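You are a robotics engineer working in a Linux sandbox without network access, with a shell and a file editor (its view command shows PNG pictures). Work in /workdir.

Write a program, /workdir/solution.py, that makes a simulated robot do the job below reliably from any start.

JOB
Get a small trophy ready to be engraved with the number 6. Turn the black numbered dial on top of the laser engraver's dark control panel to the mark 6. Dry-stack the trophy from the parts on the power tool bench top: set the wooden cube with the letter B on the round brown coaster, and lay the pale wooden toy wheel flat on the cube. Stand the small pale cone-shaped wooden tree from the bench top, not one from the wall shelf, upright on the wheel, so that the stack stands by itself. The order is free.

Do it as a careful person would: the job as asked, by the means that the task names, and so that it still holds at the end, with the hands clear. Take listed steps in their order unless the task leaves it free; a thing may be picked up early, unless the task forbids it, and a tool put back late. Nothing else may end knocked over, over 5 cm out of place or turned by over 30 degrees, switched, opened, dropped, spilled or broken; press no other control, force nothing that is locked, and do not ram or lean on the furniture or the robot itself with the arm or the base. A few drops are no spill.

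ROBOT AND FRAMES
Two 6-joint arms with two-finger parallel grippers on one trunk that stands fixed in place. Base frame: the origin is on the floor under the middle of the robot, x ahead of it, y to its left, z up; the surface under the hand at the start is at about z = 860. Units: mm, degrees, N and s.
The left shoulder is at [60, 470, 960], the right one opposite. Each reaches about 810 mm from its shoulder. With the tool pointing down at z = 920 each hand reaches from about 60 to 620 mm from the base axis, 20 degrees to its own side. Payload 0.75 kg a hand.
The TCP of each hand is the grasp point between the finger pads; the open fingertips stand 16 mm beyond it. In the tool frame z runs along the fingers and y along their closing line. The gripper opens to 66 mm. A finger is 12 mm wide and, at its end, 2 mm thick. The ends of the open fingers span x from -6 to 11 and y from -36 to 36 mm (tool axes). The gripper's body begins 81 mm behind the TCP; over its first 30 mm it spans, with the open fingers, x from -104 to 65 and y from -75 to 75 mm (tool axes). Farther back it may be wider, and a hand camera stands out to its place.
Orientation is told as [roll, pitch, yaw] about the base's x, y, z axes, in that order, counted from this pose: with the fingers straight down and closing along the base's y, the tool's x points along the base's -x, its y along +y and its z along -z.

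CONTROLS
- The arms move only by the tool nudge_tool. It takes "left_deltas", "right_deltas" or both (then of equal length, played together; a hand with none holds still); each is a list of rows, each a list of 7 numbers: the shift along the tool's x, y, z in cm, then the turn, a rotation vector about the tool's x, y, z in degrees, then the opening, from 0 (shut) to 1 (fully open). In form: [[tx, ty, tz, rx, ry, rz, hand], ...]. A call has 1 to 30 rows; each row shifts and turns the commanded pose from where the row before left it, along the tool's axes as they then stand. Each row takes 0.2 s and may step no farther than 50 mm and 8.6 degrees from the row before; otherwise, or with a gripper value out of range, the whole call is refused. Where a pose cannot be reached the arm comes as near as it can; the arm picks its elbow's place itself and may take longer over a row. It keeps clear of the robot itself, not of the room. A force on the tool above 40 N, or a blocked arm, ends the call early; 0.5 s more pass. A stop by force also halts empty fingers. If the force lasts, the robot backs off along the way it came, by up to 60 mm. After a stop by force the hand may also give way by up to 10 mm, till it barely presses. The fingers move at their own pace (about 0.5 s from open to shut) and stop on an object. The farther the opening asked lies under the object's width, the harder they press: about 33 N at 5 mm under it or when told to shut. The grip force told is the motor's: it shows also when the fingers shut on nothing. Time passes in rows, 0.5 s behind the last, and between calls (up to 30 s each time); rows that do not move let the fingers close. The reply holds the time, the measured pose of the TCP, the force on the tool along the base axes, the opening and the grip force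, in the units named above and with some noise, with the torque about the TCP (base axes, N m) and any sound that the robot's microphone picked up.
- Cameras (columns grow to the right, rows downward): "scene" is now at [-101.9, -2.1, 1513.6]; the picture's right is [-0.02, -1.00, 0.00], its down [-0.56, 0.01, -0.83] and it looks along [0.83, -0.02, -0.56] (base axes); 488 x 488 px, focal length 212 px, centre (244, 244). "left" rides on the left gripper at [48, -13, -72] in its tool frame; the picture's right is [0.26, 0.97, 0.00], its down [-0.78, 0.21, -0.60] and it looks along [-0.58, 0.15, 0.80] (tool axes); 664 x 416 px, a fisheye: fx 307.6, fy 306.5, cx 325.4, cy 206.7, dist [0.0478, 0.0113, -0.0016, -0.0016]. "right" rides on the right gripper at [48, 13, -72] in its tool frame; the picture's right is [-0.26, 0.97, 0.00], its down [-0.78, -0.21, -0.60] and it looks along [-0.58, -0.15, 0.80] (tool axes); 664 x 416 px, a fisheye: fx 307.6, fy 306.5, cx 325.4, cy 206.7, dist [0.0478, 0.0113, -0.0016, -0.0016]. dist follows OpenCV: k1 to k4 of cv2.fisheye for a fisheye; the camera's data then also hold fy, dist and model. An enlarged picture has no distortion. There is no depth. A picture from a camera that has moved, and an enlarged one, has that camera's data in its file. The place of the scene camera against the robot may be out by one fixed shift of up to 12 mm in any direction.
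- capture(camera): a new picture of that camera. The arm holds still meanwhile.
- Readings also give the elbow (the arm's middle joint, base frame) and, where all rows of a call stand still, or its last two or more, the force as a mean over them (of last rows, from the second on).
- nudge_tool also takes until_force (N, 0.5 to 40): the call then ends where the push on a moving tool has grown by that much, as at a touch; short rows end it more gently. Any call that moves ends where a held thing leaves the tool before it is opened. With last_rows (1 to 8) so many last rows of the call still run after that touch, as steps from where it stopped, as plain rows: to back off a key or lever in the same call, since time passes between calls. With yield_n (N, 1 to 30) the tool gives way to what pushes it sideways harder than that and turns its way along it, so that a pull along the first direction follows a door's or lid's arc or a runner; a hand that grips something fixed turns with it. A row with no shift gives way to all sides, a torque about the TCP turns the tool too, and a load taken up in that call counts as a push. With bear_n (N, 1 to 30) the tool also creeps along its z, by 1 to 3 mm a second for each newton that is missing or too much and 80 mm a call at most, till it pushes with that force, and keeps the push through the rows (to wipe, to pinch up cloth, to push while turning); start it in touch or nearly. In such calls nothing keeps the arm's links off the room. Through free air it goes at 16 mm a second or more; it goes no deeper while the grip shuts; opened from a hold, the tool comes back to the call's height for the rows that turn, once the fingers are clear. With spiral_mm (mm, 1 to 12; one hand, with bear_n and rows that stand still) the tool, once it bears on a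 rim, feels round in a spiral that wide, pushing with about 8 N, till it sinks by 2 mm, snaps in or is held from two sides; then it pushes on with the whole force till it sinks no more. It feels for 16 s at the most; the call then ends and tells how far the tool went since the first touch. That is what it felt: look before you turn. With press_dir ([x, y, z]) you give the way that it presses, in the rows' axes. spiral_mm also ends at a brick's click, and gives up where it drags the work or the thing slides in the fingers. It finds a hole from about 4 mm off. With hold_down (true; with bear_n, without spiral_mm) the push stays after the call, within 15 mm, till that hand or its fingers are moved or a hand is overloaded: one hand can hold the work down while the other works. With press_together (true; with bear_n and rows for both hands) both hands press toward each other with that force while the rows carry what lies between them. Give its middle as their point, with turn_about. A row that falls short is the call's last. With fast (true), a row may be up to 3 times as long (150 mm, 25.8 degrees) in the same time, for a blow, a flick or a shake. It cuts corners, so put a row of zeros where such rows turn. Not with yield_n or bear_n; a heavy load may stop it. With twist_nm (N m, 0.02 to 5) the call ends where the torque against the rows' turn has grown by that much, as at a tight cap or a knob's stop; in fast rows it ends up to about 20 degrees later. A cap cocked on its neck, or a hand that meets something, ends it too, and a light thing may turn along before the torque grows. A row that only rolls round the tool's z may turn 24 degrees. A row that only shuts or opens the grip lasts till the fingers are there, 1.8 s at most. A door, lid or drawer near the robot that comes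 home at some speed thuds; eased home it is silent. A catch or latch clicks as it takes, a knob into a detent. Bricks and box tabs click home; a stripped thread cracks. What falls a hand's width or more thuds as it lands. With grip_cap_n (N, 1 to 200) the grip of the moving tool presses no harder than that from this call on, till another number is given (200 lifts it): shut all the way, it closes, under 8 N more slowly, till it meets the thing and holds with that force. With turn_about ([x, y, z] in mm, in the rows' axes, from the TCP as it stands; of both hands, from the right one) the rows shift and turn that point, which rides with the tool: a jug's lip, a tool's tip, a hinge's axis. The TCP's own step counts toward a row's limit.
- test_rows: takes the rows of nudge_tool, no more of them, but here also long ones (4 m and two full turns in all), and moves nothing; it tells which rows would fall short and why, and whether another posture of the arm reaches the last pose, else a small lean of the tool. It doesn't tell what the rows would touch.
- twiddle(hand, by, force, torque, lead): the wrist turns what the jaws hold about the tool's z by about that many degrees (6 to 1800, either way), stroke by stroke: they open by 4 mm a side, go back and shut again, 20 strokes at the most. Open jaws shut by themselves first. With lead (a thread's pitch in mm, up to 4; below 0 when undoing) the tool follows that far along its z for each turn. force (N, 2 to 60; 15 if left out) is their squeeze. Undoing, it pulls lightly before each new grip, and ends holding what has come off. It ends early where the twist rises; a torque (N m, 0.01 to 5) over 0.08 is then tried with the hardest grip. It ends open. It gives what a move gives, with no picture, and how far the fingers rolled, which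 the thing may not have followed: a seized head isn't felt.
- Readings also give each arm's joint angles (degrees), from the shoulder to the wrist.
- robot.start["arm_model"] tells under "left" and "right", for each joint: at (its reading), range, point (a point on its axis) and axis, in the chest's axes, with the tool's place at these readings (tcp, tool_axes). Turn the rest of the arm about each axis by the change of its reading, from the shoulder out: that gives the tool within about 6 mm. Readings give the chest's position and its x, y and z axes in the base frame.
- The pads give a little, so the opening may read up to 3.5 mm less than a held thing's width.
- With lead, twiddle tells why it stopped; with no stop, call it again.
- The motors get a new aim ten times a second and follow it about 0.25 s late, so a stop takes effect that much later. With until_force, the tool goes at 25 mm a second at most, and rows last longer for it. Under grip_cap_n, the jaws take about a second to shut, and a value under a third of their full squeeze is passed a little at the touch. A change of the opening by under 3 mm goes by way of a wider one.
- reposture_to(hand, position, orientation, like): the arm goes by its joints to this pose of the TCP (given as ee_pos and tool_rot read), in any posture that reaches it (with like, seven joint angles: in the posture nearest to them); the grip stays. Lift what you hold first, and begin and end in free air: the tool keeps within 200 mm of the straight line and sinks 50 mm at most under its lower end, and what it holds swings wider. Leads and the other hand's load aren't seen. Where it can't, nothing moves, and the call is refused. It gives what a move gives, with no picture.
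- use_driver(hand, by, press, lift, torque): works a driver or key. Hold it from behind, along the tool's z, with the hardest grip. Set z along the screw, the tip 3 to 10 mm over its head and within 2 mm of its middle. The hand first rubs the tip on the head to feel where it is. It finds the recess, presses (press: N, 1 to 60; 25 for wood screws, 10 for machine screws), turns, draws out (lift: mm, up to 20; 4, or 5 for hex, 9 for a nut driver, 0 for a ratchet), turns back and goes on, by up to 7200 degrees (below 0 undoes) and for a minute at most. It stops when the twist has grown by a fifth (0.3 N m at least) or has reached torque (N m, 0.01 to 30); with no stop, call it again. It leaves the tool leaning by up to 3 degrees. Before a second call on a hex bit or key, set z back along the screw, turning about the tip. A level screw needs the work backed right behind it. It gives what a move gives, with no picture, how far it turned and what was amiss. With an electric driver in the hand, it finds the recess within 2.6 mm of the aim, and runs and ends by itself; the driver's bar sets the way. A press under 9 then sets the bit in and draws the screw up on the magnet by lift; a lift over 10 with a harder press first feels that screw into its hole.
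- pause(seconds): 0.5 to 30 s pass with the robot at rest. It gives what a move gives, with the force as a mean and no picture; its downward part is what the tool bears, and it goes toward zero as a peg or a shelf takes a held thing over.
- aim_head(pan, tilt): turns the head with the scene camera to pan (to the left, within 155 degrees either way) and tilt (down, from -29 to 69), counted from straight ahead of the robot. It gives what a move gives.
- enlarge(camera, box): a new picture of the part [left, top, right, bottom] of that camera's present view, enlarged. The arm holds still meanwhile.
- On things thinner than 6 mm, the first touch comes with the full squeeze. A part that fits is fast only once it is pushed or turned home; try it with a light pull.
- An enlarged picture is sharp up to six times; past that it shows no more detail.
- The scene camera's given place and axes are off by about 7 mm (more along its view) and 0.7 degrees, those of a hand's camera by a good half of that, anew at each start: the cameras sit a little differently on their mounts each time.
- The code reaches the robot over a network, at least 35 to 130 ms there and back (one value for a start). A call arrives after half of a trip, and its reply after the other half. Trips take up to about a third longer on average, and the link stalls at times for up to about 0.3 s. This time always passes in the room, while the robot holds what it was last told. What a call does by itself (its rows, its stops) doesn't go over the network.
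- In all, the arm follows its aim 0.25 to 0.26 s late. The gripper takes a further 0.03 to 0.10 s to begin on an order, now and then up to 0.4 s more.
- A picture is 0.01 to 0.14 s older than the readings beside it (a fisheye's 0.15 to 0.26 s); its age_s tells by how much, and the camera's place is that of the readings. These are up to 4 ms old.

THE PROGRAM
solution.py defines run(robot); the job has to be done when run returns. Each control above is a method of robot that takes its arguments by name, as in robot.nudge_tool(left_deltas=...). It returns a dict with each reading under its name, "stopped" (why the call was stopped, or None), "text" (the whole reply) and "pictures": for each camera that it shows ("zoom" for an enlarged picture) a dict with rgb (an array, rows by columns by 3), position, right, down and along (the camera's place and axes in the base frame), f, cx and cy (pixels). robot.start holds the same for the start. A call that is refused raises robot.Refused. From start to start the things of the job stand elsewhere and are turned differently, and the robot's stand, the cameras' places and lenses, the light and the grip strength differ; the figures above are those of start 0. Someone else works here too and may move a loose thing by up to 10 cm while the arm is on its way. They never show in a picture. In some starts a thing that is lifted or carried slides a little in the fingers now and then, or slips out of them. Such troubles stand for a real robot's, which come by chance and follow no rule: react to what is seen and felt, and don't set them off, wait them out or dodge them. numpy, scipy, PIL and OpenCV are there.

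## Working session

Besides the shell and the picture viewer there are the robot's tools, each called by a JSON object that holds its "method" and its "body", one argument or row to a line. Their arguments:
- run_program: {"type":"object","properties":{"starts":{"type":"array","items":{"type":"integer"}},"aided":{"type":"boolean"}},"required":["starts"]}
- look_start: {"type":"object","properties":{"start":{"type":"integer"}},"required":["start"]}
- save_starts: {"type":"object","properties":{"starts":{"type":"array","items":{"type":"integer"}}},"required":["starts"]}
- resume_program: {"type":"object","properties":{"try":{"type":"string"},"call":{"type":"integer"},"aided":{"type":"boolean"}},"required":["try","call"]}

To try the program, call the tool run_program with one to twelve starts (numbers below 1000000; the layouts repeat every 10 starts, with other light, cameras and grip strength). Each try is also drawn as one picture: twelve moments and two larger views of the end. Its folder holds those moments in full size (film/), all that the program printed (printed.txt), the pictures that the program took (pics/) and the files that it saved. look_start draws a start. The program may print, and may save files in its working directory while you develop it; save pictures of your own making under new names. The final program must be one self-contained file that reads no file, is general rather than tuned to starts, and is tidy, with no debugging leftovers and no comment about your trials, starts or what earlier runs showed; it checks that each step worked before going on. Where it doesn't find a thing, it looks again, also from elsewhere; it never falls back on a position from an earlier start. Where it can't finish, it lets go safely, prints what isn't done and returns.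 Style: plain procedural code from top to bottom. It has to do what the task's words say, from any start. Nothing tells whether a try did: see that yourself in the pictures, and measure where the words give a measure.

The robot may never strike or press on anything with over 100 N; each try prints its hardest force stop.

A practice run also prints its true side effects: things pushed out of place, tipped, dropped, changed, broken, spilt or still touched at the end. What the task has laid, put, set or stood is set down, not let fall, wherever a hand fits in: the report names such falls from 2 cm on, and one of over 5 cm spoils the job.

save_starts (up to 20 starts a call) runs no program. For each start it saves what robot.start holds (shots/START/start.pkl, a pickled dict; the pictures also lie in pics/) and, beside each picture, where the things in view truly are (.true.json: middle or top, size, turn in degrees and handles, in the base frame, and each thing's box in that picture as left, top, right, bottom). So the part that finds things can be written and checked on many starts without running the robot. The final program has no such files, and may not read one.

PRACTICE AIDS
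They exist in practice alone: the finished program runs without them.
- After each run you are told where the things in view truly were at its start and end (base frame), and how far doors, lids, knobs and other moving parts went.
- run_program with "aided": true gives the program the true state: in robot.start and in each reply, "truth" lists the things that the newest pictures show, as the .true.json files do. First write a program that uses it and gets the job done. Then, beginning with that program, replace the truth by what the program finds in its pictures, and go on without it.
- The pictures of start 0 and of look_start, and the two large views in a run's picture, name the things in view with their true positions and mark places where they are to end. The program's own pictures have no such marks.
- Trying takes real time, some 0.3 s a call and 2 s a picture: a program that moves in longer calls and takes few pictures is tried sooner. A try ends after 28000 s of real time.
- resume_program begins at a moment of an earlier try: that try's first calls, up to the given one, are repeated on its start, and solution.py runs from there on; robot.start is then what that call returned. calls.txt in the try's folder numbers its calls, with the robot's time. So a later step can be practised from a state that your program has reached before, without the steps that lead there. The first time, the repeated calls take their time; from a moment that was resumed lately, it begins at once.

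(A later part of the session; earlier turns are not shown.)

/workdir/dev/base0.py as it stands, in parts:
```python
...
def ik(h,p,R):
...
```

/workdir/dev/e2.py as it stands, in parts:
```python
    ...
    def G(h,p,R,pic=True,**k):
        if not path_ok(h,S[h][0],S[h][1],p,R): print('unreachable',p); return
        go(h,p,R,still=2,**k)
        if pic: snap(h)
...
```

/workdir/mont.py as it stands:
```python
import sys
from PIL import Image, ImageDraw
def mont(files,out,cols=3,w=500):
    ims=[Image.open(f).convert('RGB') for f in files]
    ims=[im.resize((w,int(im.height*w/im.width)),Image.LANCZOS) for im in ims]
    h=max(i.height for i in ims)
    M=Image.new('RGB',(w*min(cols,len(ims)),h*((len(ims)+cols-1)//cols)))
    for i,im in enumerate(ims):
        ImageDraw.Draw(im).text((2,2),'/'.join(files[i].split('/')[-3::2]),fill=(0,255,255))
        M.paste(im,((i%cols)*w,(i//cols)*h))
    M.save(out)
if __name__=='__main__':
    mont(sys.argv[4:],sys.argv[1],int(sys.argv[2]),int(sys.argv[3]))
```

{"method": "run_program", "body": {
  "starts": [1,6],
  "aided": true
}}

```text
start 1: the program ran to its end; ended at 53 s after 57 calls; force stops 0; side effects: none; picture: runs/004_start1/film.png
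truly, at the start (base frame, mm): laser engraver numeral dial middle [560.0, 180.0, 1064.0], turned to 90.0 degrees (shut 0.0, open 270.0); letter block middle [309.0, 55.0, 880.0], turned -25.0 degrees; coaster middle [458.0, -7.0, 867.0], turned -18.0 degrees; toy wheel middle [350.0, -50.0, 867.0], turned 90.0 degrees; turned tree middle [380.0, -170.0, 911.0], turned 90.0 degrees; laser engraver lid middle [546.0, 450.0, 1041.0], turned to -0.0 degrees (shut 0.0, open 92.0); battery pack release button middle [385.0, -345.0, 882.0], turned to -0.0 degrees (shut 0.0, open 12.0); battery pack middle [468.0, -530.0, 897.0], turned -139.0 degrees; battery pack middle [440.0, -350.0, 886.0], turned -95.0 degrees; laser engraver mode dial middle [386.0, 180.0, 960.0], turned to -0.0 degrees (shut 0.0, open 90.0); cordless drill trigger middle [588.0, -563.0, 897.0], slid to -0.0 (shut 0.0, open 8.0); cordless drill middle [580.0, -560.0, 897.0], turned -83.0 degrees
truly, at the end (base frame, mm): laser engraver numeral dial middle [560.0, 180.0, 1064.0], turned to 90.0 degrees (shut 0.0, open 270.0); letter block middle [309.0, 55.0, 880.0], turned -25.0 degrees; coaster middle [458.0, -7.0, 867.0], turned -18.0 degrees; toy wheel middle [350.0, -50.0, 867.0], turned 90.0 degrees; turned tree middle [380.0, -170.0, 911.0], turned 90.0 degrees; laser engraver stop button middle [450.0, 160.0, 1054.0], slid to -0.0 (shut 0.0, open 4.0); laser engraver lid middle [546.0, 450.0, 1041.0], turned to -0.0 degrees (shut 0.0, open 92.0); laser engraver start button middle [450.0, 200.0, 1054.0], slid to -0.0 (shut 0.0, open 4.0); laser engraver mode dial middle [386.0, 180.0, 960.0], turned to -0.0 degrees (shut 0.0, open 90.0); battery pack middle [440.0, -350.0, 886.0],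 turned -95.0 degrees; battery charger middle [690.0, -180.0, 888.0], turned -90.0 degrees
truly, parts that move: laser engraver numeral dial turns from 0 (shut) to 270 (open) degrees: 90 at the start, 90 to 90 on the way, 90 at the end; laser engraver lid turns from 0 (shut) to 92 (open) degrees: -0 at the start, -0 to -0 on the way, -0 at the end; battery pack release button turns from 0 (shut) to 12 (open) degrees: -0 at the start, -0 to -0 on the way, -0 at the end; laser engraver mode dial turns from 0 (shut) to 90 (open) degrees: -0 at the start, -0 to -0 on the way, -0 at the end; cordless drill trigger slides from 0 (shut) to 8 (open) mm: -0 at the start, -0 to -0 on the way, -0 at the end; laser engraver start button slides from 0 (shut) to 4 (open) mm: -0 at the start, -0 to -0 on the way, -0 at the end; laser engraver stop button slides from 0 (shut) to 4 (open) mm: -0 at the start, -0 to -0 on the way, -0 at the end; power tool bench second upper drawer slides from 0 (shut) to 336 (open) mm: 0 at the start, 0 to 0 on the way, 0 at the end
 -50. 927.] err [-0.7 -3.  -2.8] [-0.8 -0.3  0. ] F [-9.7, -12.2, -0.3] w 65.9 0.0 q [48.8, 18.9, 0.0, 95.9, 24.5, 43.6, -51.4] None
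right go [350. -50. 927.] err [ 1.2 -2.9 -3.1] [-0.9  0.1 -0.5] F [-14.0, -17.6, -2.8] w 65.9 0.2 q [51.8, 30.3, 0.0, 72.8, 8.8, 73.4, -65.3] None
right go [350. -50. 927.] err [ 0.4 -3.6 -2.9] [-0.7 -0.1  0.2] F [-10.9, -17.4, -4.4] w 65.9 0.0 q [58.4, 28.9, 0.0, 75.2, -8.8, 70.6, 55.3] None
right go [350. -50. 897.] err [ -0.6  -1.5 -16.9] [-2.3  0.7 -0.2] F [11.0, 17.2, -2.0] w 65.9 0.0 q [55.6, 27.6, 0.0, 86.7, -1.0, 53.0, 0.9] None
right go [350. -50. 927.] err [ -1.9  -4.4 -22.5] [-2.9  1.2 -0.2] F [-0.9, -0.3, -8.7] w 65.9 0.1 q [55.6, 25.6, 0.0, 84.9, -0.9, 57.7, 0.8] None
right go [350. -50. 987.] err [  0.1  -1.6 -22.2] [-2.9  1.2 -0.4] F [-1.1, -2.9, -9.6] w 65.9 0.0 q [55.6, 23.1, 0.0, 77.1, -0.9, 67.9, 0.8] None
right go [ 350.  -50. 1030.] err [  2.2   2.8 -17.3] [-2.1  0.8 -0.1] F [12.3, 17.5, 3.9] w 65.9 0.1 q [55.6, 12.9, 0.0, 86.6, -0.8, 52.7, 0.5] None
right go [ 458.   -7. 1030.] err [-0.9 -1.8 -5.8] [-1.3  0.6 -0.1] F [-14.3, -14.9, -3.5] w 65.9 0.1 q [49.4, 23.5, 0.0, 74.7, -0.6, 38.3, 0.3] None
right go [458.  -7. 967.] err [ 0.1 -0.8 -1.9] [-0.6  0.  -0. ] F [-7.9, -8.3, 1.3] w 65.9 0.1 q [49.4, 27.9, 0.0, 77.1, -0.5, 35.5, 0.2] None
right go [458.  -7. 937.] err [ 0.5 -0.5  1.4] [-0.5 -0.1  0.1] F [2.9, 3.9, 6.0] w 65.9 0.0 q [49.3, 29.6, 0.0, 79.7, -0.5, 31.1, 0.1] None
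right go [458.  -7. 937.] err [-0.9 -3.5 -5.7] [-1.1  0.3 -0.2] F [-16.4, -17.7, -3.9] w 65.9 0.1 q [49.3, 34.3, 0.0, 68.8, -0.8, 47.9, 0.4] None
right go [458.  -7. 967.] err [  0.8  -0.4 -25.5] [-2.2  1.3 -0.3] F [16.8, 19.2, -0.8] w 65.9 0.1 q [49.4, 30.3, 0.0, 77.0, -1.0, 35.3, 0.7] None
right go [ 458.   -7. 1040.] err [  1.   -0.5 -30.1] [-2.8  1.9 -0.5] F [-1.8, -1.9, -9.1] w 65.9 0.1 q [49.4, 25.3, 0.0, 73.6, -0.9, 39.6, 0.8] None
right go [ 350. -100. 1150.] err [  4.8   5.3 -14.6] [-1.6  0.5 -0.1] F [10.7, 14.1, 6.1] w 65.9 0.0 q [52.9, -3.6, 0.0, 90.3, -3.3, 50.0, 3.8] None
right go [ 356.3  -70.7 1150. ] err [0.2 1.4 2.4] [-0.4 -0.6 -0.2] F [1.2, 3.2, 6.7] w 65.9 0.0 q [39.0, -2.4, 0.0, 113.7, 114.0, 43.3, -86.6] None
right go [ 356.3  -70.7 1150. ] err [-0.4  0.7 -1.6] [-0.5  1.9  0.2] F [-5.2, -4.1, -1.1] w 65.9 0.0 q [38.8, -2.2, 0.0, 113.9, 113.2, 43.5, -173.8] None
right go [ 356.3  -70.7 1150. ] err [-0.3  0.7 -1.5] [18.5 89.9 -0.5] F [-4.1, -4.1, -0.4] w 65.9 0.1 q [38.8, -2.2, 0.0, 113.8, 113.2, 43.5, -173.8] None

start 6: the program ran to its end; ended at 53 s after 57 calls; force stops 0; side effects: none; picture: runs/004_start6/film.png
truly, at the start (base frame, mm): laser engraver numeral dial middle [610.0, 180.0, 1064.0], turned to 90.0 degrees (shut 0.0, open 270.0); letter block middle [336.0, 74.0, 880.0], turned -90.0 degrees; coaster middle [524.0, 6.0, 867.0], turned 80.0 degrees; toy wheel middle [400.0, -50.0, 867.0], turned 90.0 degrees; turned tree middle [430.0, -170.0, 911.0], turned 90.0 degrees; laser engraver lid middle [596.0, 450.0, 1041.0], turned to -0.0 degrees (shut 0.0, open 92.0); battery pack release button middle [435.0, -345.0, 882.0], turned to -0.0 degrees (shut 0.0, open 12.0); battery pack middle [518.0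, -530.0, 897.0], turned -139.0 degrees; battery pack middle [490.0, -350.0, 886.0], turned -95.0 degrees; laser engraver mode dial middle [436.0, 180.0, 960.0], turned to -0.0 degrees (shut 0.0, open 90.0); cordless drill trigger middle [638.0, -563.0, 897.0], slid to -0.0 (shut 0.0, open 8.0); cordless drill middle [630.0, -560.0, 897.0], turned -83.0 degrees
truly, at the end (base frame, mm): laser engraver numeral dial middle [610.0, 180.0, 1064.0], turned to 90.0 degrees (shut 0.0, open 270.0); letter block middle [336.0, 74.0, 880.0], turned -90.0 degrees; coaster middle [524.0, 6.0, 867.0], turned 80.0 degrees; toy wheel middle [370.0, -102.0, 867.0], turned 92.0 degrees; turned tree middle [430.0, -170.0, 911.0], turned 90.0 degrees; laser engraver stop button middle [500.0, 160.0, 1054.0], slid to -0.0 (shut 0.0, open 4.0); laser engraver mode dial middle [436.0, 180.0, 960.0], turned to -0.0 degrees (shut 0.0, open 90.0); laser engraver start button middle [500.0, 200.0, 1054.0], slid to -0.0 (shut 0.0, open 4.0); laser engraver lid middle [596.0, 450.0, 1041.0], turned to -0.0 degrees (shut 0.0, open 92.0); battery pack middle [490.0, -350.0, 886.0], turned -95.0 degrees
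truly, parts that move: laser engraver numeral dial turns from 0 (shut) to 270 (open) degrees: 90 at the start, 90 to 90 on the way, 90 at the end; laser engraver lid turns from 0 (shut) to 92 (open) degrees: -0 at the start, -0 to -0 on the way, -0 at the end; battery pack release button turns from 0 (shut) to 12 (open) degrees: -0 at the start, -0 to -0 on the way, -0 at the end; laser engraver mode dial turns from 0 (shut) to 90 (open) degrees: -0 at the start, -0 to -0 on the way, -0 at the end; cordless drill trigger slides from 0 (shut) to 8 (open) mm: -0 at the start, -0 to -0 on the way, -0 at the end; laser engraver start button slides from 0 (shut) to 4 (open) mm: -0 at the start, -0 to -0 on the way, -0 at the end; laser engraver stop button slides from 0 (shut) to 4 (open) mm: -0 at the start, -0 to -0 on the way, -0 at the end; power tool bench second upper drawer slides from 0 (shut) to 336 (open) mm: 0 at the start, 0 to 0 on the way, 0 at the end
 [400. -50. 927.] err [-1.5 -1.5 -3.5] [-0.7 -0.1  0. ] F [-11.2, -10.4, -1.1] w 65.9 0.1 q [45.0, 24.2, 0.0, 87.6, 23.3, 46.1, -49.2] None
right go [400. -50. 927.] err [ 1.6 -2.3 -2.9] [-0.5  0.  -0.5] F [-14.8, -17.7, -3.4] w 65.9 0.1 q [47.6, 36.8, 0.0, 61.5, 8.7, 77.7, -64.5] None
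right go [400. -50. 927.] err [ 1.7 -3.  -3.2] [-0.8 -0.   0.3] F [-12.0, -18.8, -3.3] w 65.9 0.0 q [53.8, 35.7, 0.0, 63.6, -8.6, 75.4, 54.2] None
right go [400. -50. 897.] err [ -0.8  -0.8 -18. ] [-1.9  0.8 -0.1] F [12.7, 17.0, -1.4] w 65.9 0.0 q [51.3, 33.1, 0.0, 77.5, -0.7, 56.5, 0.5] None
right go [400. -50. 927.] err [ -1.5  -1.9 -24.7] [-2.4  1.2 -0.1] F [-1.5, 0.4, -7.7] w 65.9 0.1 q [51.2, 31.6, 0.0, 75.3, -0.7, 60.7, 0.4] None
right go [400. -50. 987.] err [  0.3  -0.2 -24.5] [-2.4  1.  -0.1] F [-1.6, -0.6, -7.8] w 65.9 0.0 q [51.2, 29.4, 0.0, 67.2, -0.7, 70.9, 0.3] None
right go [ 400.  -50. 1030.] err [  2.    2.3 -18.5] [-2.1  0.9  0.1] F [12.3, 15.4, 3.5] w 65.9 0.1 q [51.2, 18.7, 0.0, 78.4, -0.7, 55.2, 0.2] None
right go [ 524.    6. 1030.] err [-2.7 -0.2 -6.1] [-1.3  0.5  0.1] F [-17.3, -16.4, -3.6] w 65.9 0.0 q [46.0, 36.1, 0.0, 53.8, -0.6, 46.5, 0.1] None
right go [524.   6. 967.] err [-0.3  1.7 -0.4] [-0.4 -0.1 -0.1] F [3.3, 4.0, 5.9] w 65.9 0.0 q [46.0, 40.3, 0.0, 55.4, -0.6, 44.6, 0.4] None
right go [524.   6. 937.] err [0. 2. 1.] [-0.4 -0.1  0. ] F [3.4, 2.4, 6.0] w 65.9 0.1 q [46.0, 41.5, 0.0, 58.8, -0.6, 39.9, 0.3] None
right go [524.   6. 937.] err [-0.7  1.  -4.8] [-0.7 -0.   0.1] F [-20.9, -21.4, -5.4] w 65.9 0.0 q [46.0, 49.5, 0.0, 41.2, -0.6, 59.9, 0.1] None
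right go [524.   6. 967.] err [ -2.1   0.1 -28.2] [-2.2  1.6  0.3] F [20.3, 21.1, 0.4] w 65.9 0.1 q [46.0, 42.2, 0.0, 56.2, -0.5, 44.3, 0.0] None
right go [ 524.    6. 1040.] err [  0.2   1.3 -33. ] [-2.6  1.8  0.1] F [-1.2, -0.2, -8.9] w 65.9 0.0 q [45.9, 38.2, 0.0, 52.3, -0.6, 47.5, 0.1] None
right go [ 350. -100. 1150.] err [  1.8   4.4 -11. ] [-1.3  0.4 -0.1] F [9.1, 11.8, 5.9] w 65.9 0.1 q [53.2, -4.1, 0.0, 90.3, -3.5, 50.3, 4.2] None
right go [ 356.3  -70.7 1150. ] err [-1.3  1.7  1.8] [-0.3 -0.7  0.2] F [-0.3, 1.9, 6.2] w 65.9 0.0 q [39.0, -2.4, 0.0, 113.8, 114.0, 43.6, -86.8] None
right go [ 356.3  -70.7 1150. ] err [-1.   1.3 -4. ] [-1.   0.5  0.3] F [-5.1, -3.2, -1.4] w 65.9 0.1 q [38.9, -2.1, 0.0, 114.1, 113.3, 43.5, -175.6] None
right go [ 356.3  -70.7 1150. ] err [-0.9  1.3 -3.9] [18.  88.4 -0.6] F [-5.5, -2.7, -1.4] w 65.9 0.1 q [38.9, -2.1, 0.0, 114.0, 113.3, 43.5, -175.6] None
```

```bash
cd /workdir; python3 mont.py pics/a.png 3 488 $(ls runs/004_start1/pics/*zoom*.png | tail -6 | head -4); python3 mont.py pics/b.png 4 400 $(ls runs/004_start6/pics/*right*.png | tail -20)
```

```text
(no output)
```

View /workdir/pics/a.png

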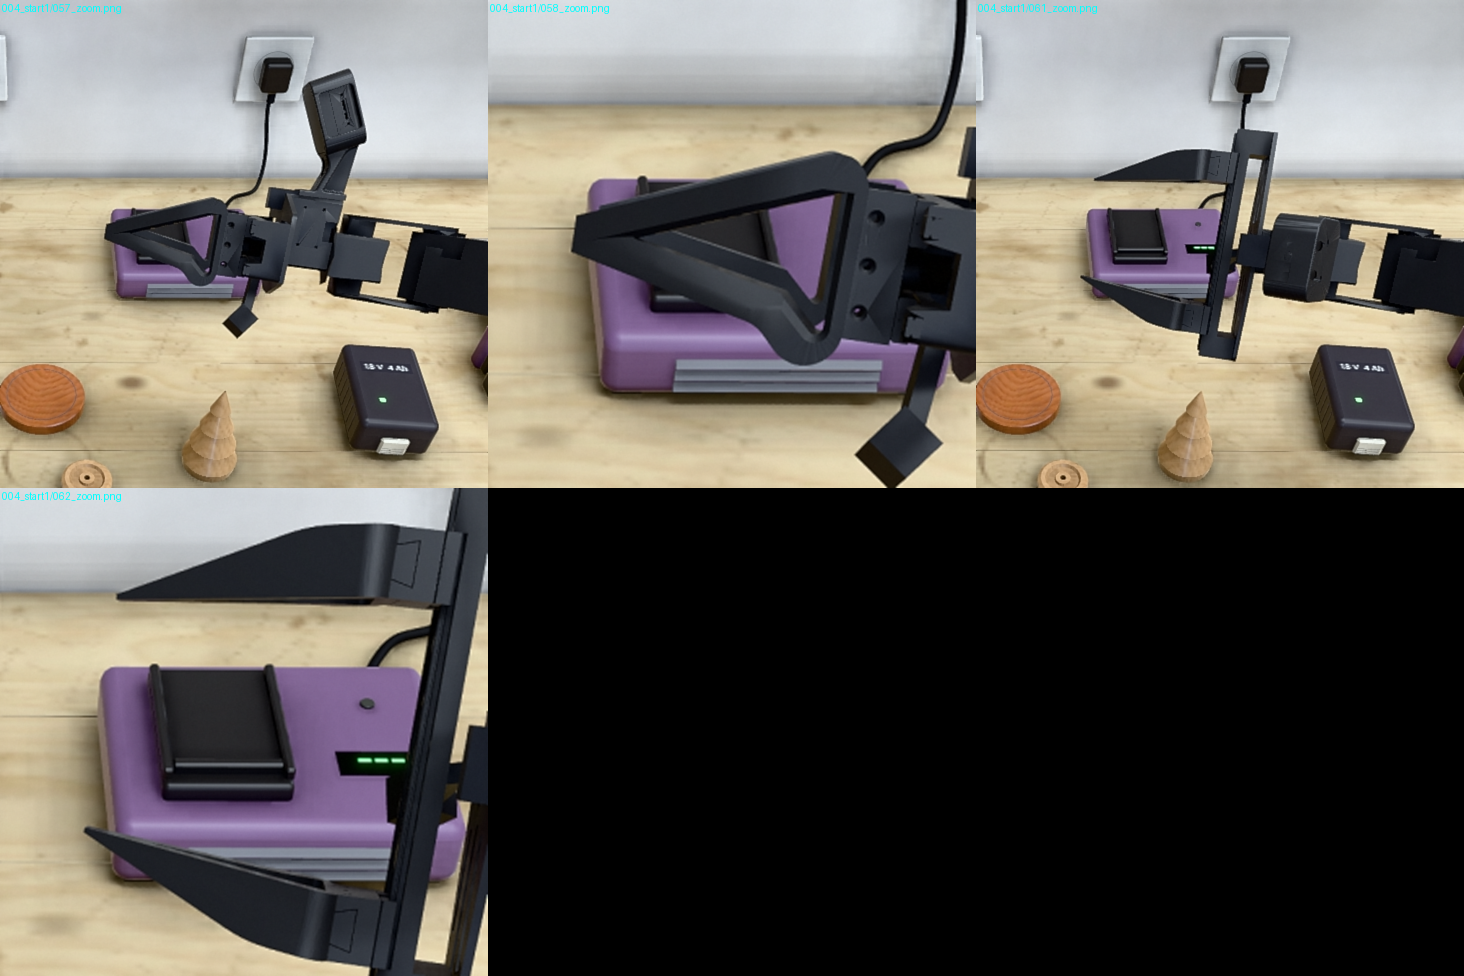

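View /workdir/pics/b.png

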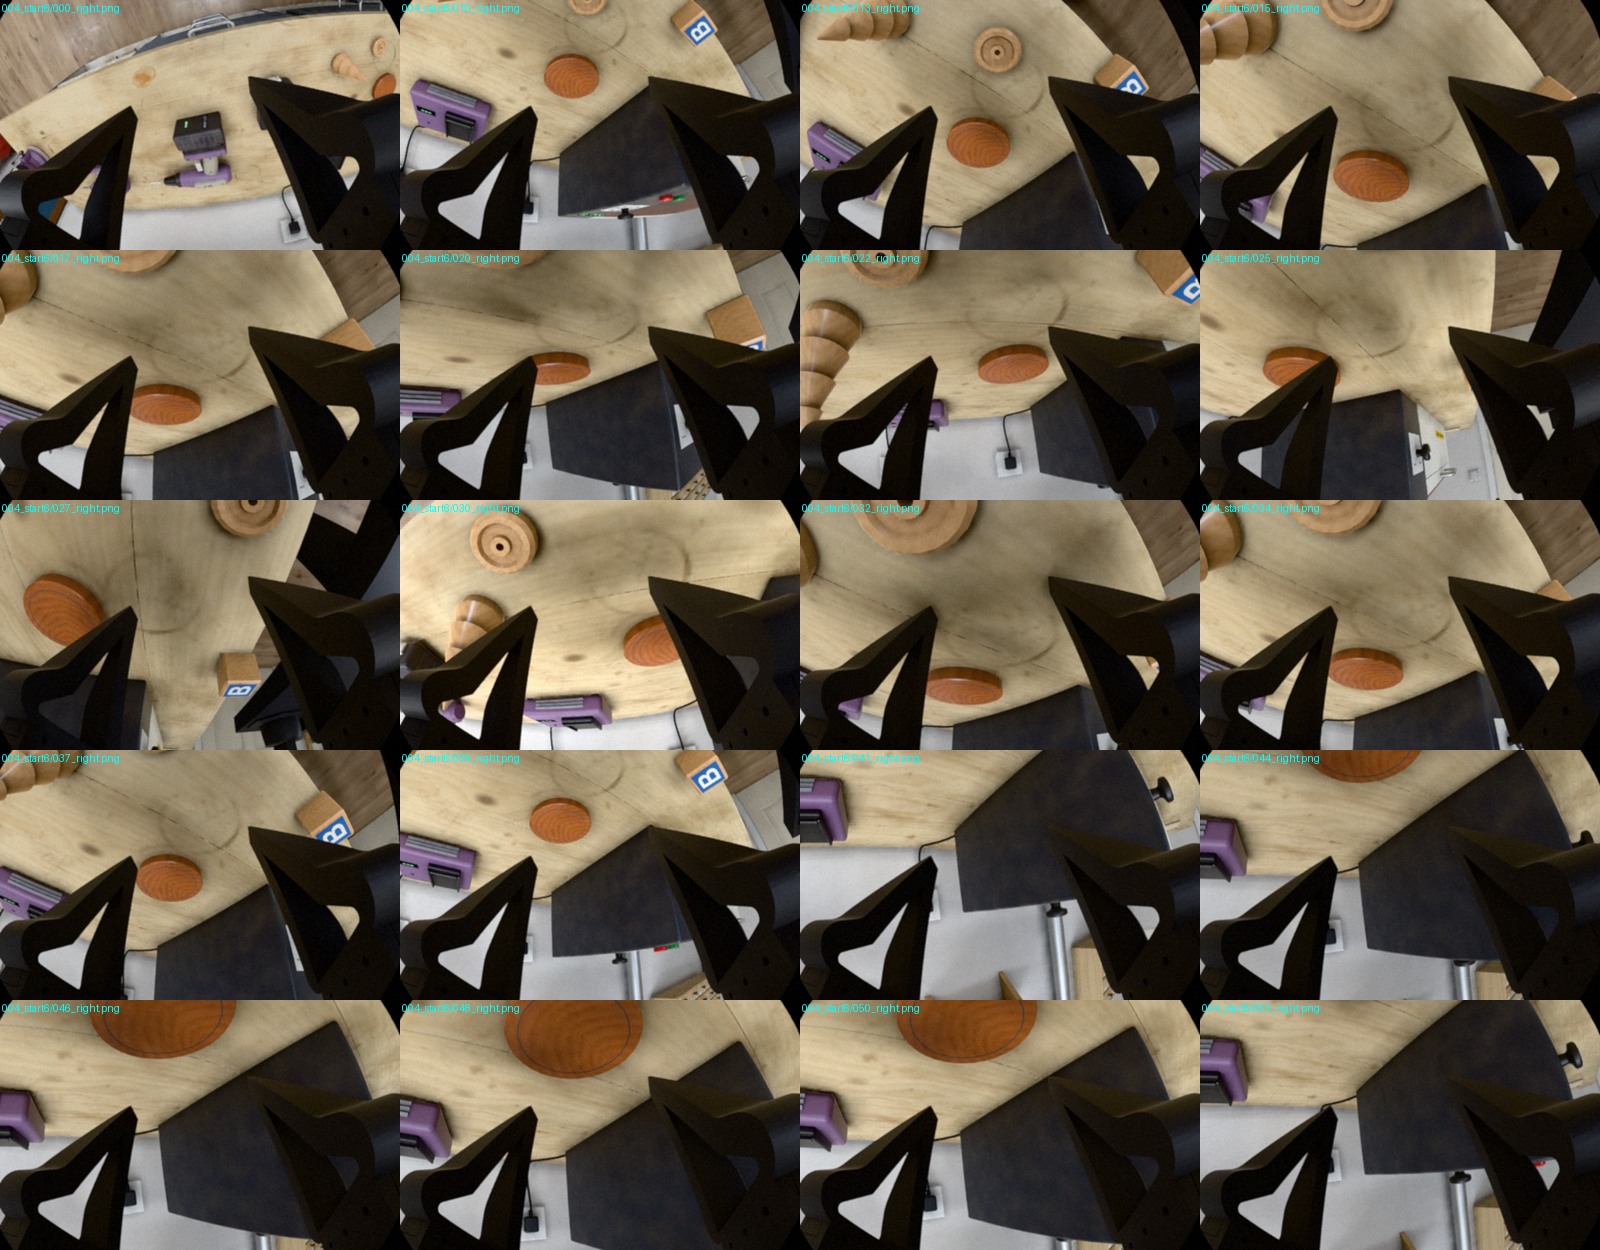

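```bash
cd /workdir; cat > dev/an0.py <<'EOF'
import numpy as np, pickle, cv2, sys
from scipy.spatial.transform import Rotation as Rot
from scipy.optimize import least_squares
np.set_printoptions(precision=1,suppress=True,linewidth=160)
def axes(p): return np.array([p['right'],p['down'],p['along']])
def project(p,X):
    d=(np.asarray(X,float)-p['position'])@axes(p).T
    if 'dist' in p:
        r=np.hypot(d[...,0],d[...,1]); t=np.arctan2(r,d[...,2]); k=p['dist']
        s=t*(1+k[0]*t**2+k[1]*t**4+k[2]*t**6+k[3]*t**8)/np.maximum(r,1e-9)
        return np.stack([p['cx']+p['f']*s*d[...,0],p['cy']+p['fy']*s*d[...,1]],-1)
    return np.stack([p['cx']+p['f']*d[...,0]/d[...,2],p['cy']+p['f']*d[...,1]/d[...,2]],-1)
def rays(p,uv):
    uv=np.asarray(uv,float)
    x=(uv[...,0]-p['cx'])/p['f']; y=(uv[...,1]-p['cy'])/p.get('fy',p['f'])
    if 'dist' in p:
        td=np.hypot(x,y); t=td.copy(); k=p['dist']
        for _ in range(8): t=td/(1+k[0]*t**2+k[1]*t**4+k[2]*t**6+k[3]*t**8)
        s=np.sin(t)/np.maximum(td,1e-9); d=np.stack([x*s,y*s,np.cos(t)],-1)
    else:
        d=np.stack([x,y,np.ones_like(x)],-1); d/=np.linalg.norm(d,axis=-1,keepdims=True)
    return d@axes(p)
def plane(p,uv,z):
    d=rays(p,uv); return p['position']+d*((z-p['position'][2])/d[...,2])[...,None]
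def moved(p,x,c):
    R=Rot.from_rotvec(np.radians(x[3:6])).as_matrix(); q=dict(p)
    q['position']=c+R@(p['position']-c)+x[:3]
    for k in('right','down','along'): q[k]=R@p[k]
    return q
def load(run): return pickle.load(open(f'/workdir/runs/{run}/log.pkl','rb'))
def ortho(pics,x0,x1,y0,y1,res=1.0,z=860):
    X,Y=np.meshgrid(np.arange(x1,x0,-res),np.arange(y1,y0,-res),indexing='ij')
    P=np.stack([X,Y,np.full_like(X,z)],-1).astype(float)
    acc=np.zeros(X.shape+(3,));ws=np.zeros(X.shape)
    for p in pics:
        uv=project(p,P).astype(np.float32)-0.5
        im=cv2.remap(p['rgb'],uv[...,0],uv[...,1],cv2.INTER_LINEAR)
        w=np.clip(np.minimum(uv.min(-1),(np.array(p['rgb'].shape[1::-1])-1-uv).min(-1)),0,None)
        acc+=im*w[...,None]; ws+=w
    return (acc/np.maximum(ws,1e-6)[...,None]).astype(np.uint8)
EOF
cat > dev/an1.py <<'EOF'
from an0 import *
L=load(sys.argv[1])
tiles=[e['pictures']['zoom'] for e in L if e['tag']=='zoom tile']
x0,x1,y0,y1=240,780,-400,300
O=ortho(tiles,x0,x1,y0,y1,0.5); cv2.imwrite('/workdir/pics/a.png',O[...,::-1])
def hp(im,s1,s2):
    g=np.log(im.astype(np.float32).mean(-1)+5); return cv2.GaussianBlur(g,(0,0),s1)-cv2.GaussianBlur(g,(0,0),s2)
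def benchmask(im):
    f=cv2.GaussianBlur(im.astype(np.float32),(0,0),1.5)+3; a=np.log(f[...,0]/f[...,1]); b=np.log(f[...,1]/f[...,2])
    ok=(f[...,1]>70)&(b>.1)&(a<.25); ma,mb=np.median(a[ok]),np.median(b[ok])
    return (abs(a-ma)<.06)&(abs(b-mb)<.14)&(f[...,1]>50)
OM=cv2.erode(cv2.morphologyEx(benchmask(O).astype(np.uint8),cv2.MORPH_CLOSE,np.ones((9,9))),np.ones((15,15)))
U=np.stack(np.meshgrid(np.arange(664)+.5,np.arange(416)+.5),-1)
def render(p):
    d=rays(p,U); P=plane(p,U,860); u=((y1-P[...,1])*2).astype(np.float32); v=((x1-P[...,0])*2).astype(np.float32)
    return cv2.remap(cv2.GaussianBlur(O,(0,0),1),u,v,cv2.INTER_LINEAR),(cv2.remap(OM,u,v,cv2.INTER_NEAREST)>0)&(d[...,2]<-.25),P
x=np.zeros(6)
for e in L:
    if 'right' not in e.get('pictures',{}) or e['tag']=='start': continue
    p=e['pictures']['right']; c=np.array(e['read']['right_ee_pos'])
    H=hp(p['rgb'],1.2,7); M=cv2.erode(cv2.morphologyEx(benchmask(p['rgb']).astype(np.uint8),cv2.MORPH_CLOSE,np.ones((7,7))),np.ones((13,13)))>0
    for sr in (45,20,8):
        q=moved(p,x,c); I,m,P=render(q); G=hp(I,1.2,7); A=[];B=[];h=20
        Hp=cv2.copyMakeBorder(H*M,sr,sr,sr,sr,cv2.BORDER_CONSTANT)
        for v in range(h,416-h,14):
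            for u in range(h,664-h,14):
                if m[v-h:v+h,u-h:u+h].mean()<.98: continue
                r=cv2.matchTemplate(Hp[v-h:v+h+2*sr,u-h:u+h+2*sr],G[v-h:v+h,u-h:u+h],cv2.TM_CCOEFF_NORMED)
                _,s,_,l=cv2.minMaxLoc(r)
                if s>.6 and s<.999: A.append(P[v,u]);B.append([u+l[0]-sr+.5,v+l[1]-sr+.5])
        if len(A)<6: break
        A=np.array(A);B=np.array(B); xp=x.copy()
        for sc in (10,4,1.5):
            f=lambda x:np.r_[(project(moved(p,x,c),A)-B).ravel(),(x-xp)*.05]
            x=least_squares(f,x,loss='cauchy',f_scale=sc).x
        inl=(np.linalg.norm(project(moved(p,x,c),A)-B,axis=1)<2).sum()
    print(c,np.array(e['read']['right_joint angles']),len(A),inl,'|',x)
print([ (t['name'],t['centre']) for t in L[0]['truth'][:5]])
EOF
cd dev; python3 an1.py 004_start1;python3 an1.py 004_start6
```

```text
[ 351.4  -52.3 1048.2] [55.3 17.   0.  71.7 -0.6 72.4  0. ] 119 103 | [-5.6  1.   2.5  1.3 -0.7  2.7]
[351.1 -51.2 983.4] [55.4 32.6  0.  56.8 -0.5 91.1  0.1] 221 172 | [-5.7  2.9 -0.8  1.4  0.2  2.7]
[352.8 -49.6 928.4] [55.4 33.7  0.  65.6 -0.5 80.7  0.1] 262 194 | [-6.2  3.4 -1.7  1.5 -0.2  2.7]
[351.2 -52.1 908.3] [55.4 22.9  0.  89.5 -0.7 50.   0.3] 263 159 | [-5.7  3.9 -0.   1.1 -1.1  2.4]
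[351.4 -51.5 910.8] [ 55.3  15.4   0.  108.1  -1.5  18.7   1. ] 196 125 | [-4.8  3.2  1.   0.7 -2.3  2.1]
[350.5 -54.  923.8] [ 62.   18.9   0.   96.2 -26.3  43.7  52.2] 137 101 | [-5.5  3.5 -0.4 -0.4 -1.1  2. ]
[349.3 -53.  924.2] [ 48.8  18.9   0.   95.9  24.5  43.6 -51.4] 178 125 | [-5.7  4.4  0.5  1.5 -1.6  2. ]
[351.2 -52.9 923.9] [ 51.8  30.3   0.   72.8   8.8  73.4 -65.3] 151 96 | [-7.8  4.5 -1.5  1.8 -0.1  2.6]
[350.4 -53.6 924.1] [58.4 28.9  0.  75.2 -8.8 70.6 55.3] 258 205 | [-5.1  2.2 -2.1  0.3 -0.6  2.5]
[349.4 -51.5 880.1] [55.6 27.6  0.  86.7 -1.  53.   0.9] 298 142 | [-5.5  4.1 -1.3  1.1 -0.9  2.4]
[348.1 -54.4 904.5] [55.6 25.6  0.  84.9 -0.9 57.7  0.8] 275 164 | [-5.6  4.  -0.8  1.1 -0.8  2.5]
[350.1 -51.6 964.8] [55.6 23.1  0.  77.1 -0.9 67.9  0.8] 213 174 | [-6.3  3.  -0.8  1.2 -0.9  2.7]
[ 352.2  -47.2 1012.7] [55.6 12.9  0.  86.6 -0.8 52.7  0.5] 131 116 | [-6.2  2.7  1.7  0.8 -1.4  2.4]
[ 457.1   -8.8 1024.2] [49.4 23.5  0.  74.7 -0.6 38.3  0.3] 92 85 | [-5.   0.6  3.9  0.  -1.6  2.1]
[458.1  -7.8 965.1] [49.4 27.9  0.  77.1 -0.5 35.5  0.2] 188 161 | [-5.2  2.6  1.6  0.1 -2.2  1.8]
[458.5  -7.5 938.4] [49.3 29.6  0.  79.7 -0.5 31.1  0.1] 188 164 | [-4.7  2.1  1.1  0.1 -2.1  1.8]
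[457.1 -10.5 931.3] [49.3 34.3  0.  68.8 -0.8 47.9  0.4] 211 177 | [-4.9  2.5 -0.   0.5 -1.7  2.2]
[458.8  -7.4 941.5] [49.4 30.3  0.  77.  -1.  35.3  0.7] 206 170 | [-4.6  2.4  0.8  0.1 -2.   1.9]
[ 459.    -7.5 1009.9] [49.4 25.3  0.  73.6 -0.9 39.6  0.8] 128 115 | [-5.6  0.5  2.9  0.3 -1.8  1.9]
[('laser engraver numeral dial', [560.0, 180.0, 1064.0]), ('letter block', [309.0, 55.0, 880.0]), ('coaster', [458.0, -7.0, 867.0]), ('toy wheel', [350.0, -50.0, 867.0]), ('turned tree', [380.0, -170.0, 911.0])]
[ 400.  -54. 1045.] [50.9 23.   0.  63.  -0.6 74.7  0.1] 159 147 | [-2.1  8.6 -1.1 -0.2 -1.7  0.1]
[401.3 -51.4 984. ] [51.  41.7  0.  40.8 -0.5 97.9  0. ] 212 162 | [-1.9  9.  -0.1 -0.3 -1.7 -0. ]
[402.3 -50.4 923.3] [51.  41.8  0.  52.3 -0.5 86.5  0. ] 247 164 | [-2.3  9.4 -0.9 -0.2 -1.7  0.5]
[401.2 -51.5 907.7] [51.  28.5  0.  80.5 -0.5 53.3  0. ] 254 143 | [-3.8 10.5 -1.4  0.  -1.9  1.3]
[401.3 -51.5 909.7] [ 50.9  20.2   0.  100.6  -1.   21.3   0.6] 195 134 | [-6.9 11.4 -1.   0.5 -1.6  2.2]
[400.8 -53.6 923.9] [ 57.1  24.3   0.   87.5 -24.5  46.5  49.5] 166 138 | [-3.5 14.6  0.4  0.3 -2.2  1.5]
[398.5 -51.5 923.5] [ 45.   24.2   0.   87.6  23.3  46.1 -49.2] 235 173 | [-5.1  7.4 -3.6 -0.5 -1.3  1.3]
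[401.6 -52.3 924.1] [ 47.6  36.8   0.   61.5   8.7  77.7 -64.5] 220 162 | [-2.5  6.4 -2.5 -1.2 -1.6  0.4]
[401.7 -53.  923.8] [53.8 35.7  0.  63.6 -8.6 75.4 54.2] 273 236 | [-0.1 12.6 -0.  -0.3 -2.1  0.6]
[399.2 -50.8 879. ] [51.3 33.1  0.  77.5 -0.7 56.5  0.5] 244 111 | [-3.7 10.5 -1.1 -0.1 -1.7  1.3]
[398.5 -51.9 902.3] [51.2 31.6  0.  75.3 -0.7 60.7  0.4] 263 138 | [-3.5  9.9 -1.6 -0.  -1.9  1.2]
[400.3 -50.2 962.5] [51.2 29.4  0.  67.2 -0.7 70.9  0.3] 214 179 | [-2.6  9.2 -1.4 -0.  -1.9  0.7]
[ 402.   -47.7 1011.5] [51.2 18.7  0.  78.4 -0.7 55.2  0.2] 162 150 | [-3.5 10.  -1.4 -0.1 -1.8  0.7]
[ 521.3    5.8 1023.9] [46.  36.1  0.  53.8 -0.6 46.5  0.1] 84 81 | [-5.2 10.1 -0.6  0.2 -1.6  1.1]
[523.7   7.7 966.6] [46.  40.3  0.  55.4 -0.6 44.6  0.4] 151 130 | [-5.3 13.6 -1.1 -0.3 -1.7  0.8]
[524.   8. 938.] [46.  41.5  0.  58.8 -0.6 39.9  0.3] 160 127 | [-5.6 13.7 -0.1 -0.1 -1.7  1.1]
[523.3   7.  932.2] [46.  49.5  0.  41.2 -0.6 59.9  0.1] 192 154 | [-3.9 12.5 -1.7 -0.3 -1.8  0.4]
[521.9   6.1 938.8] [46.  42.2  0.  56.2 -0.5 44.3  0. ] 175 138 | [-5.2 13.2 -1.3 -0.3 -1.8  0.9]
[ 524.2    7.3 1007. ] [45.9 38.2  0.  52.3 -0.6 47.5  0.1] 107 103 | [-5.2 10.8  0.   0.2 -1.3  0.9]
[('laser engraver numeral dial', [610.0, 180.0, 1064.0]), ('letter block', [336.0, 74.0, 880.0]), ('coaster', [524.0, 6.0, 867.0]), ('toy wheel', [400.0, -50.0, 867.0]), ('turned tree', [430.0, -170.0, 911.0])]
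```

View /workdir/pics/a.png

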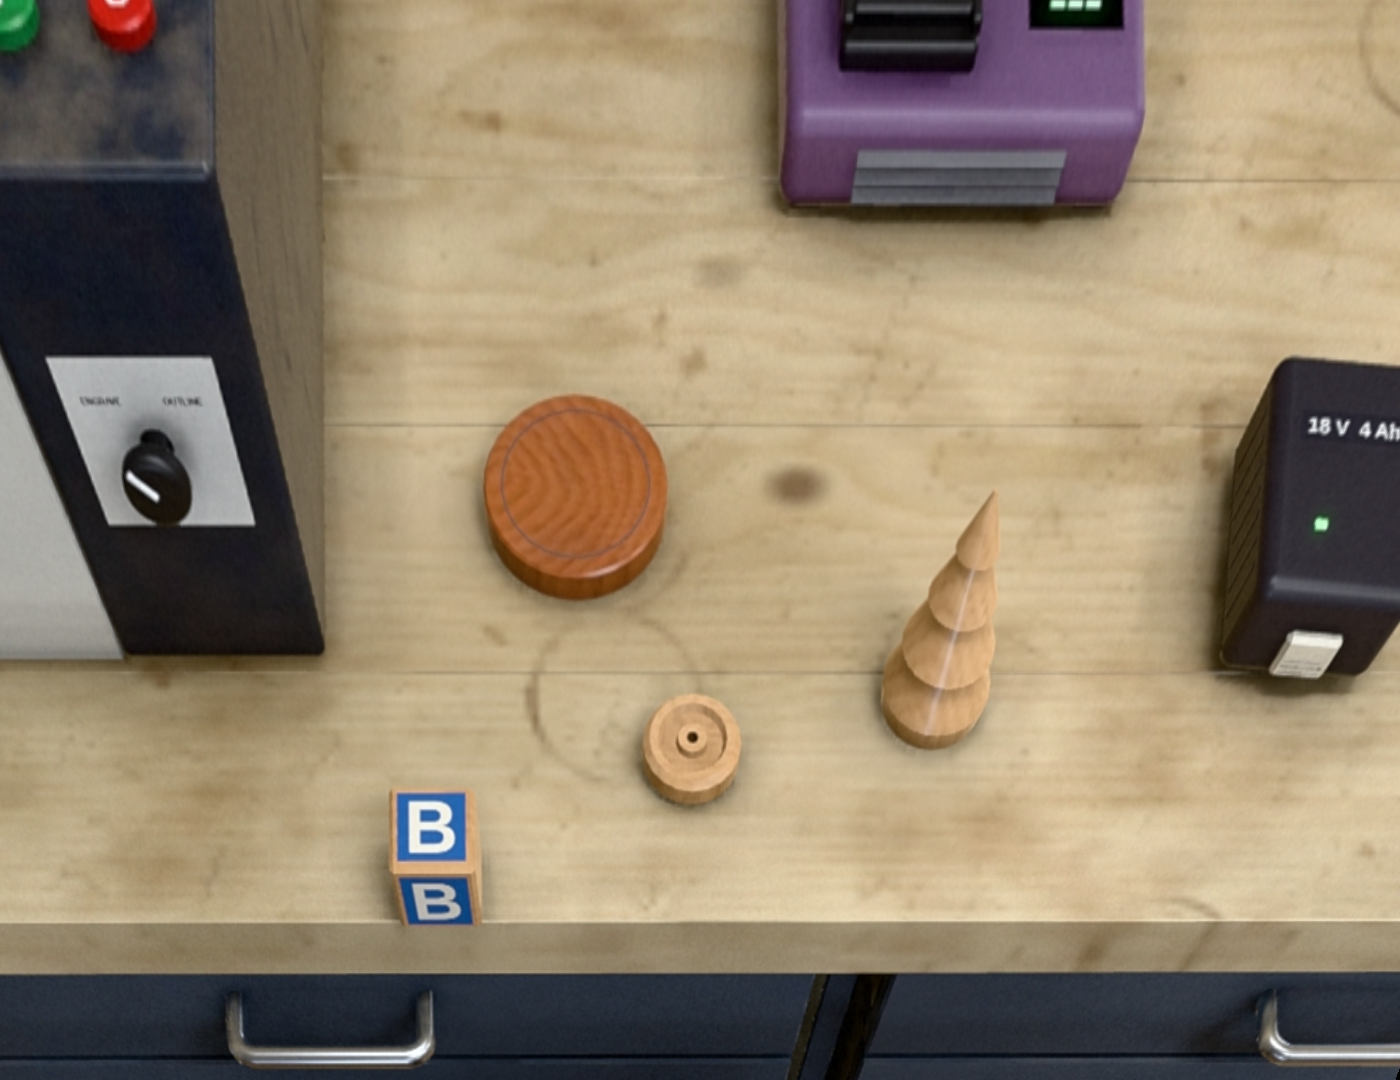

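```bash
cd /workdir/dev; cat > an2.py <<'EOF'
from an0 import *
from base0 import ik
np.set_printoptions(precision=2)
for run in sys.argv[1:]:
  L=load(run); prev=None
  for e in L:
    if e['tag'] not in('go','start'): continue
    p,R=e['cmd']['right']; q=ik('right',p,R); r=np.array(e['right_joint angles'])
    if prev is not None and q is not None: print((q-prev)[[0,1,3,4,5,6]].round(0),(r-q)[[0,1,3,4,5,6]], e['right_wrist_force'])
    prev=q
EOF
python3 an2.py 004_start1 004_start6
```

```text
[ 55.  36. -19.   0. -38.  -0.] [-0.08  0.54 -0.54 -0.6   1.1  -0.  ] [-10.0, -13.2, -6.0]
[ -0.  16. -15.   0.  20.  -0.] [ 0.02  0.37 -0.07 -0.5   0.21  0.1 ] [-14.4, -22.4, -7.8]
[  0.   1.  10.   0. -11.  -0.] [ 0.02  0.33 -0.84 -0.5   0.51  0.1 ] [3.0, 5.0, 7.1]
[  0. -13.  24.  -0. -31.   0.] [ 0.02  2.33 -0.49 -0.7   0.55  0.3 ] [11.7, 17.9, -1.5]
[ -0.  -7.  19.   0. -31.   0.] [-0.08  2.07 -0.4  -1.5   0.53  1.  ] [11.2, 14.7, -2.5]
[  7.   6. -13. -26.  25.  52.] [-0.09 -0.07  0.66 -0.62  0.08  0.15] [-8.0, -15.7, -1.8]
[ -13.    0.    0.   51.    0. -104.] [ 0.14 -0.07  0.36 -1.18 -0.02  0.65] [-9.7, -12.2, -0.3]
[  3.  11. -23. -16.  29. -14.] [-0.09  0.34 -0.06 -0.56  0.5   0.61] [-14.0, -17.6, -2.8]
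[  7.  -1.   2. -18.  -2. 121.] [-0.09  0.    0.56 -0.33 -0.02 -0.22] [-10.9, -17.4, -4.4]
[ -3.  -4.  13.   8. -18. -56.] [ 0.22  2.31 -0.75 -1.    0.74  0.9 ] [11.0, 17.2, -2.0]
[ 0. -2. -3.  0.  5.  0.] [ 0.22  2.34  0.26 -0.9   0.6   0.8 ] [-0.9, -0.3, -8.7]
[ 0. -3. -8. -0. 10. -0.] [ 0.22  2.49  0.05 -0.9   0.56  0.8 ] [-1.1, -2.9, -9.6]
[  0. -10.  10.  -0. -15.   0.] [ 0.22  2.37 -0.76 -0.8   0.59  0.5 ] [12.3, 17.5, 3.9]
[ -6.  13. -12.   0. -15.  -0.] [ 0.08  0.46 -0.23 -0.6   1.27  0.3 ] [-14.3, -14.9, -3.5]
[ 0.  5.  2. -0. -2. -0.] [ 0.08  0.14 -0.17 -0.5   0.53  0.2 ] [-7.9, -8.3, 1.3]
[ 0.  2.  3. -0. -5.  0.] [-0.02  0.02 -0.51 -0.5   0.89  0.1 ] [2.9, 3.9, 6.0]
[  0.   5. -12.   0.  17.  -0.] [-0.02  0.13  0.48 -0.8   0.39  0.4 ] [-16.4, -17.7, -3.9]
[  0.  -6.   9.  -0. -13.  -0.] [ 0.08  2.54 -0.27 -1.    0.33  0.7 ] [16.8, 19.2, -0.8]
[ 0. -5. -4.  0.  4.  0.] [ 0.08  2.52  0.18 -0.9   0.79  0.8 ] [-1.8, -1.9, -9.1]
[  3. -28.  17.  -3.  11.   4.] [ 0.17  1.96 -0.14 -0.79 -0.19  0.26] [10.7, 14.1, 6.1]
[-14.   3.  24. 117.  -6. -90.] [ 0.24 -0.15 -0.5  -0.73 -0.63  0.23] [1.2, 3.2, 6.7]
[  0.   0.   0.   0.   0. -90.] [ 0.04  0.05 -0.3  -1.53 -0.43  3.03] [-5.2, -4.1, -1.1]
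[  0.   0.   0.   0.   0. 270.] [   0.04    0.05   -0.4    -1.53   -0.43 -266.97] [-4.1, -4.1, -0.4]
[ 51.  42. -29.  -0. -34.  -0.] [-0.11 -0.24  1.12 -0.6  -0.17  0.1 ] [-11.7, -15.5, -6.2]
[  0.  18. -21.  -0.  23.   0.] [-0.01  0.27  0.12 -0.5   0.01  0.  ] [-17.6, -23.2, -8.4]
[  0.  -1.  13.   0. -12.   0.] [-0.01  1.   -1.02 -0.5   0.61 -0.  ] [6.5, 8.9, 4.7]
[  0. -15.  28.   0. -33.  -0.] [-0.01  2.41 -0.59 -0.5   0.48  0.  ] [13.4, 16.7, -1.8]
[  0.  -8.  20.  -0. -32.   0.] [-0.11  2.02 -0.45 -1.    0.53  0.6 ] [11.7, 13.0, -2.4]
[  6.   6. -14. -24.  26.  50.] [-0.19  0.11  0.31 -0.34  0.21 -0.16] [-8.1, -14.1, -1.5]
[-13.   0.   0.  48.   0. -99.] [ 0.27  0.01  0.41 -0.86 -0.19  0.46] [-11.2, -10.4, -1.1]
[  3.  12. -26. -15.  31. -15.] [-0.12  0.18  0.15 -0.44  0.05  0.4 ] [-14.8, -17.7, -3.4]
[  6.  -1.   2. -17.  -2. 120.] [-0.14  0.3   0.1  -0.36  0.22 -0.43] [-12.0, -18.8, -3.3]
[ -3.  -5.  15.   8. -19. -55.] [ 0.29  2.28 -0.6  -0.7   0.42  0.5 ] [12.7, 17.0, -1.4]
[ 0. -2. -3. -0.  5. -0.] [ 0.19  2.54  0.19 -0.7  -0.13  0.4 ] [-1.5, 0.4, -7.7]
[ 0. -2. -8. -0. 10.  0.] [ 0.19  2.38  0.33 -0.7  -0.21  0.3 ] [-1.6, -0.6, -7.8]
[  0. -11.  12.   0. -16.  -0.] [ 0.19  2.31 -0.58 -0.7   0.57  0.2 ] [12.3, 15.4, 3.5]
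[ -5.  19. -25.  -0.  -9.   0.] [ 0.27  0.38 -0.03 -0.6   1.04  0.1 ] [-17.3, -16.4, -3.6]
[ 0.  4.  2. -0. -2. -0.] [ 0.27  0.42 -0.86 -0.6   0.74  0.4 ] [3.3, 4.0, 5.9]
[ 0.  1.  4. -0. -5. -0.] [ 0.27  0.47 -1.18 -0.6   0.91  0.3 ] [3.4, 2.4, 6.0]
[  0.   8. -18.   0.  20.   0.] [ 0.27  0.74 -0.62 -0.6   0.48  0.1 ] [-20.9, -21.4, -5.4]
[ -0.  -9.  14.   0. -16.  -0.] [ 0.27  2.32 -0.06 -0.5   0.44 -0.  ] [20.3, 21.1, 0.4]
[ 0. -4. -4.  0.  4.  0.] [ 0.17  2.41  0.51 -0.6   0.08  0.1 ] [-1.2, -0.2, -8.9]
[  7. -41.  39.  -3.   3.   4.] [ 0.47  1.46 -0.14 -0.99  0.11  0.66] [9.1, 11.8, 5.9]
[-14.   3.  24. 117.  -6. -90.] [ 0.24 -0.15 -0.4  -0.73 -0.33  0.03] [-0.3, 1.9, 6.2]
[  0.   0.   0.   0.   0. -90.] [ 0.14  0.15 -0.1  -1.43 -0.43  1.23] [-5.1, -3.2, -1.4]
[  0.   0.   0.   0.   0. 270.] [   0.14    0.15   -0.2    -1.43   -0.43 -268.77] [-5.5, -2.7, -1.4]
```

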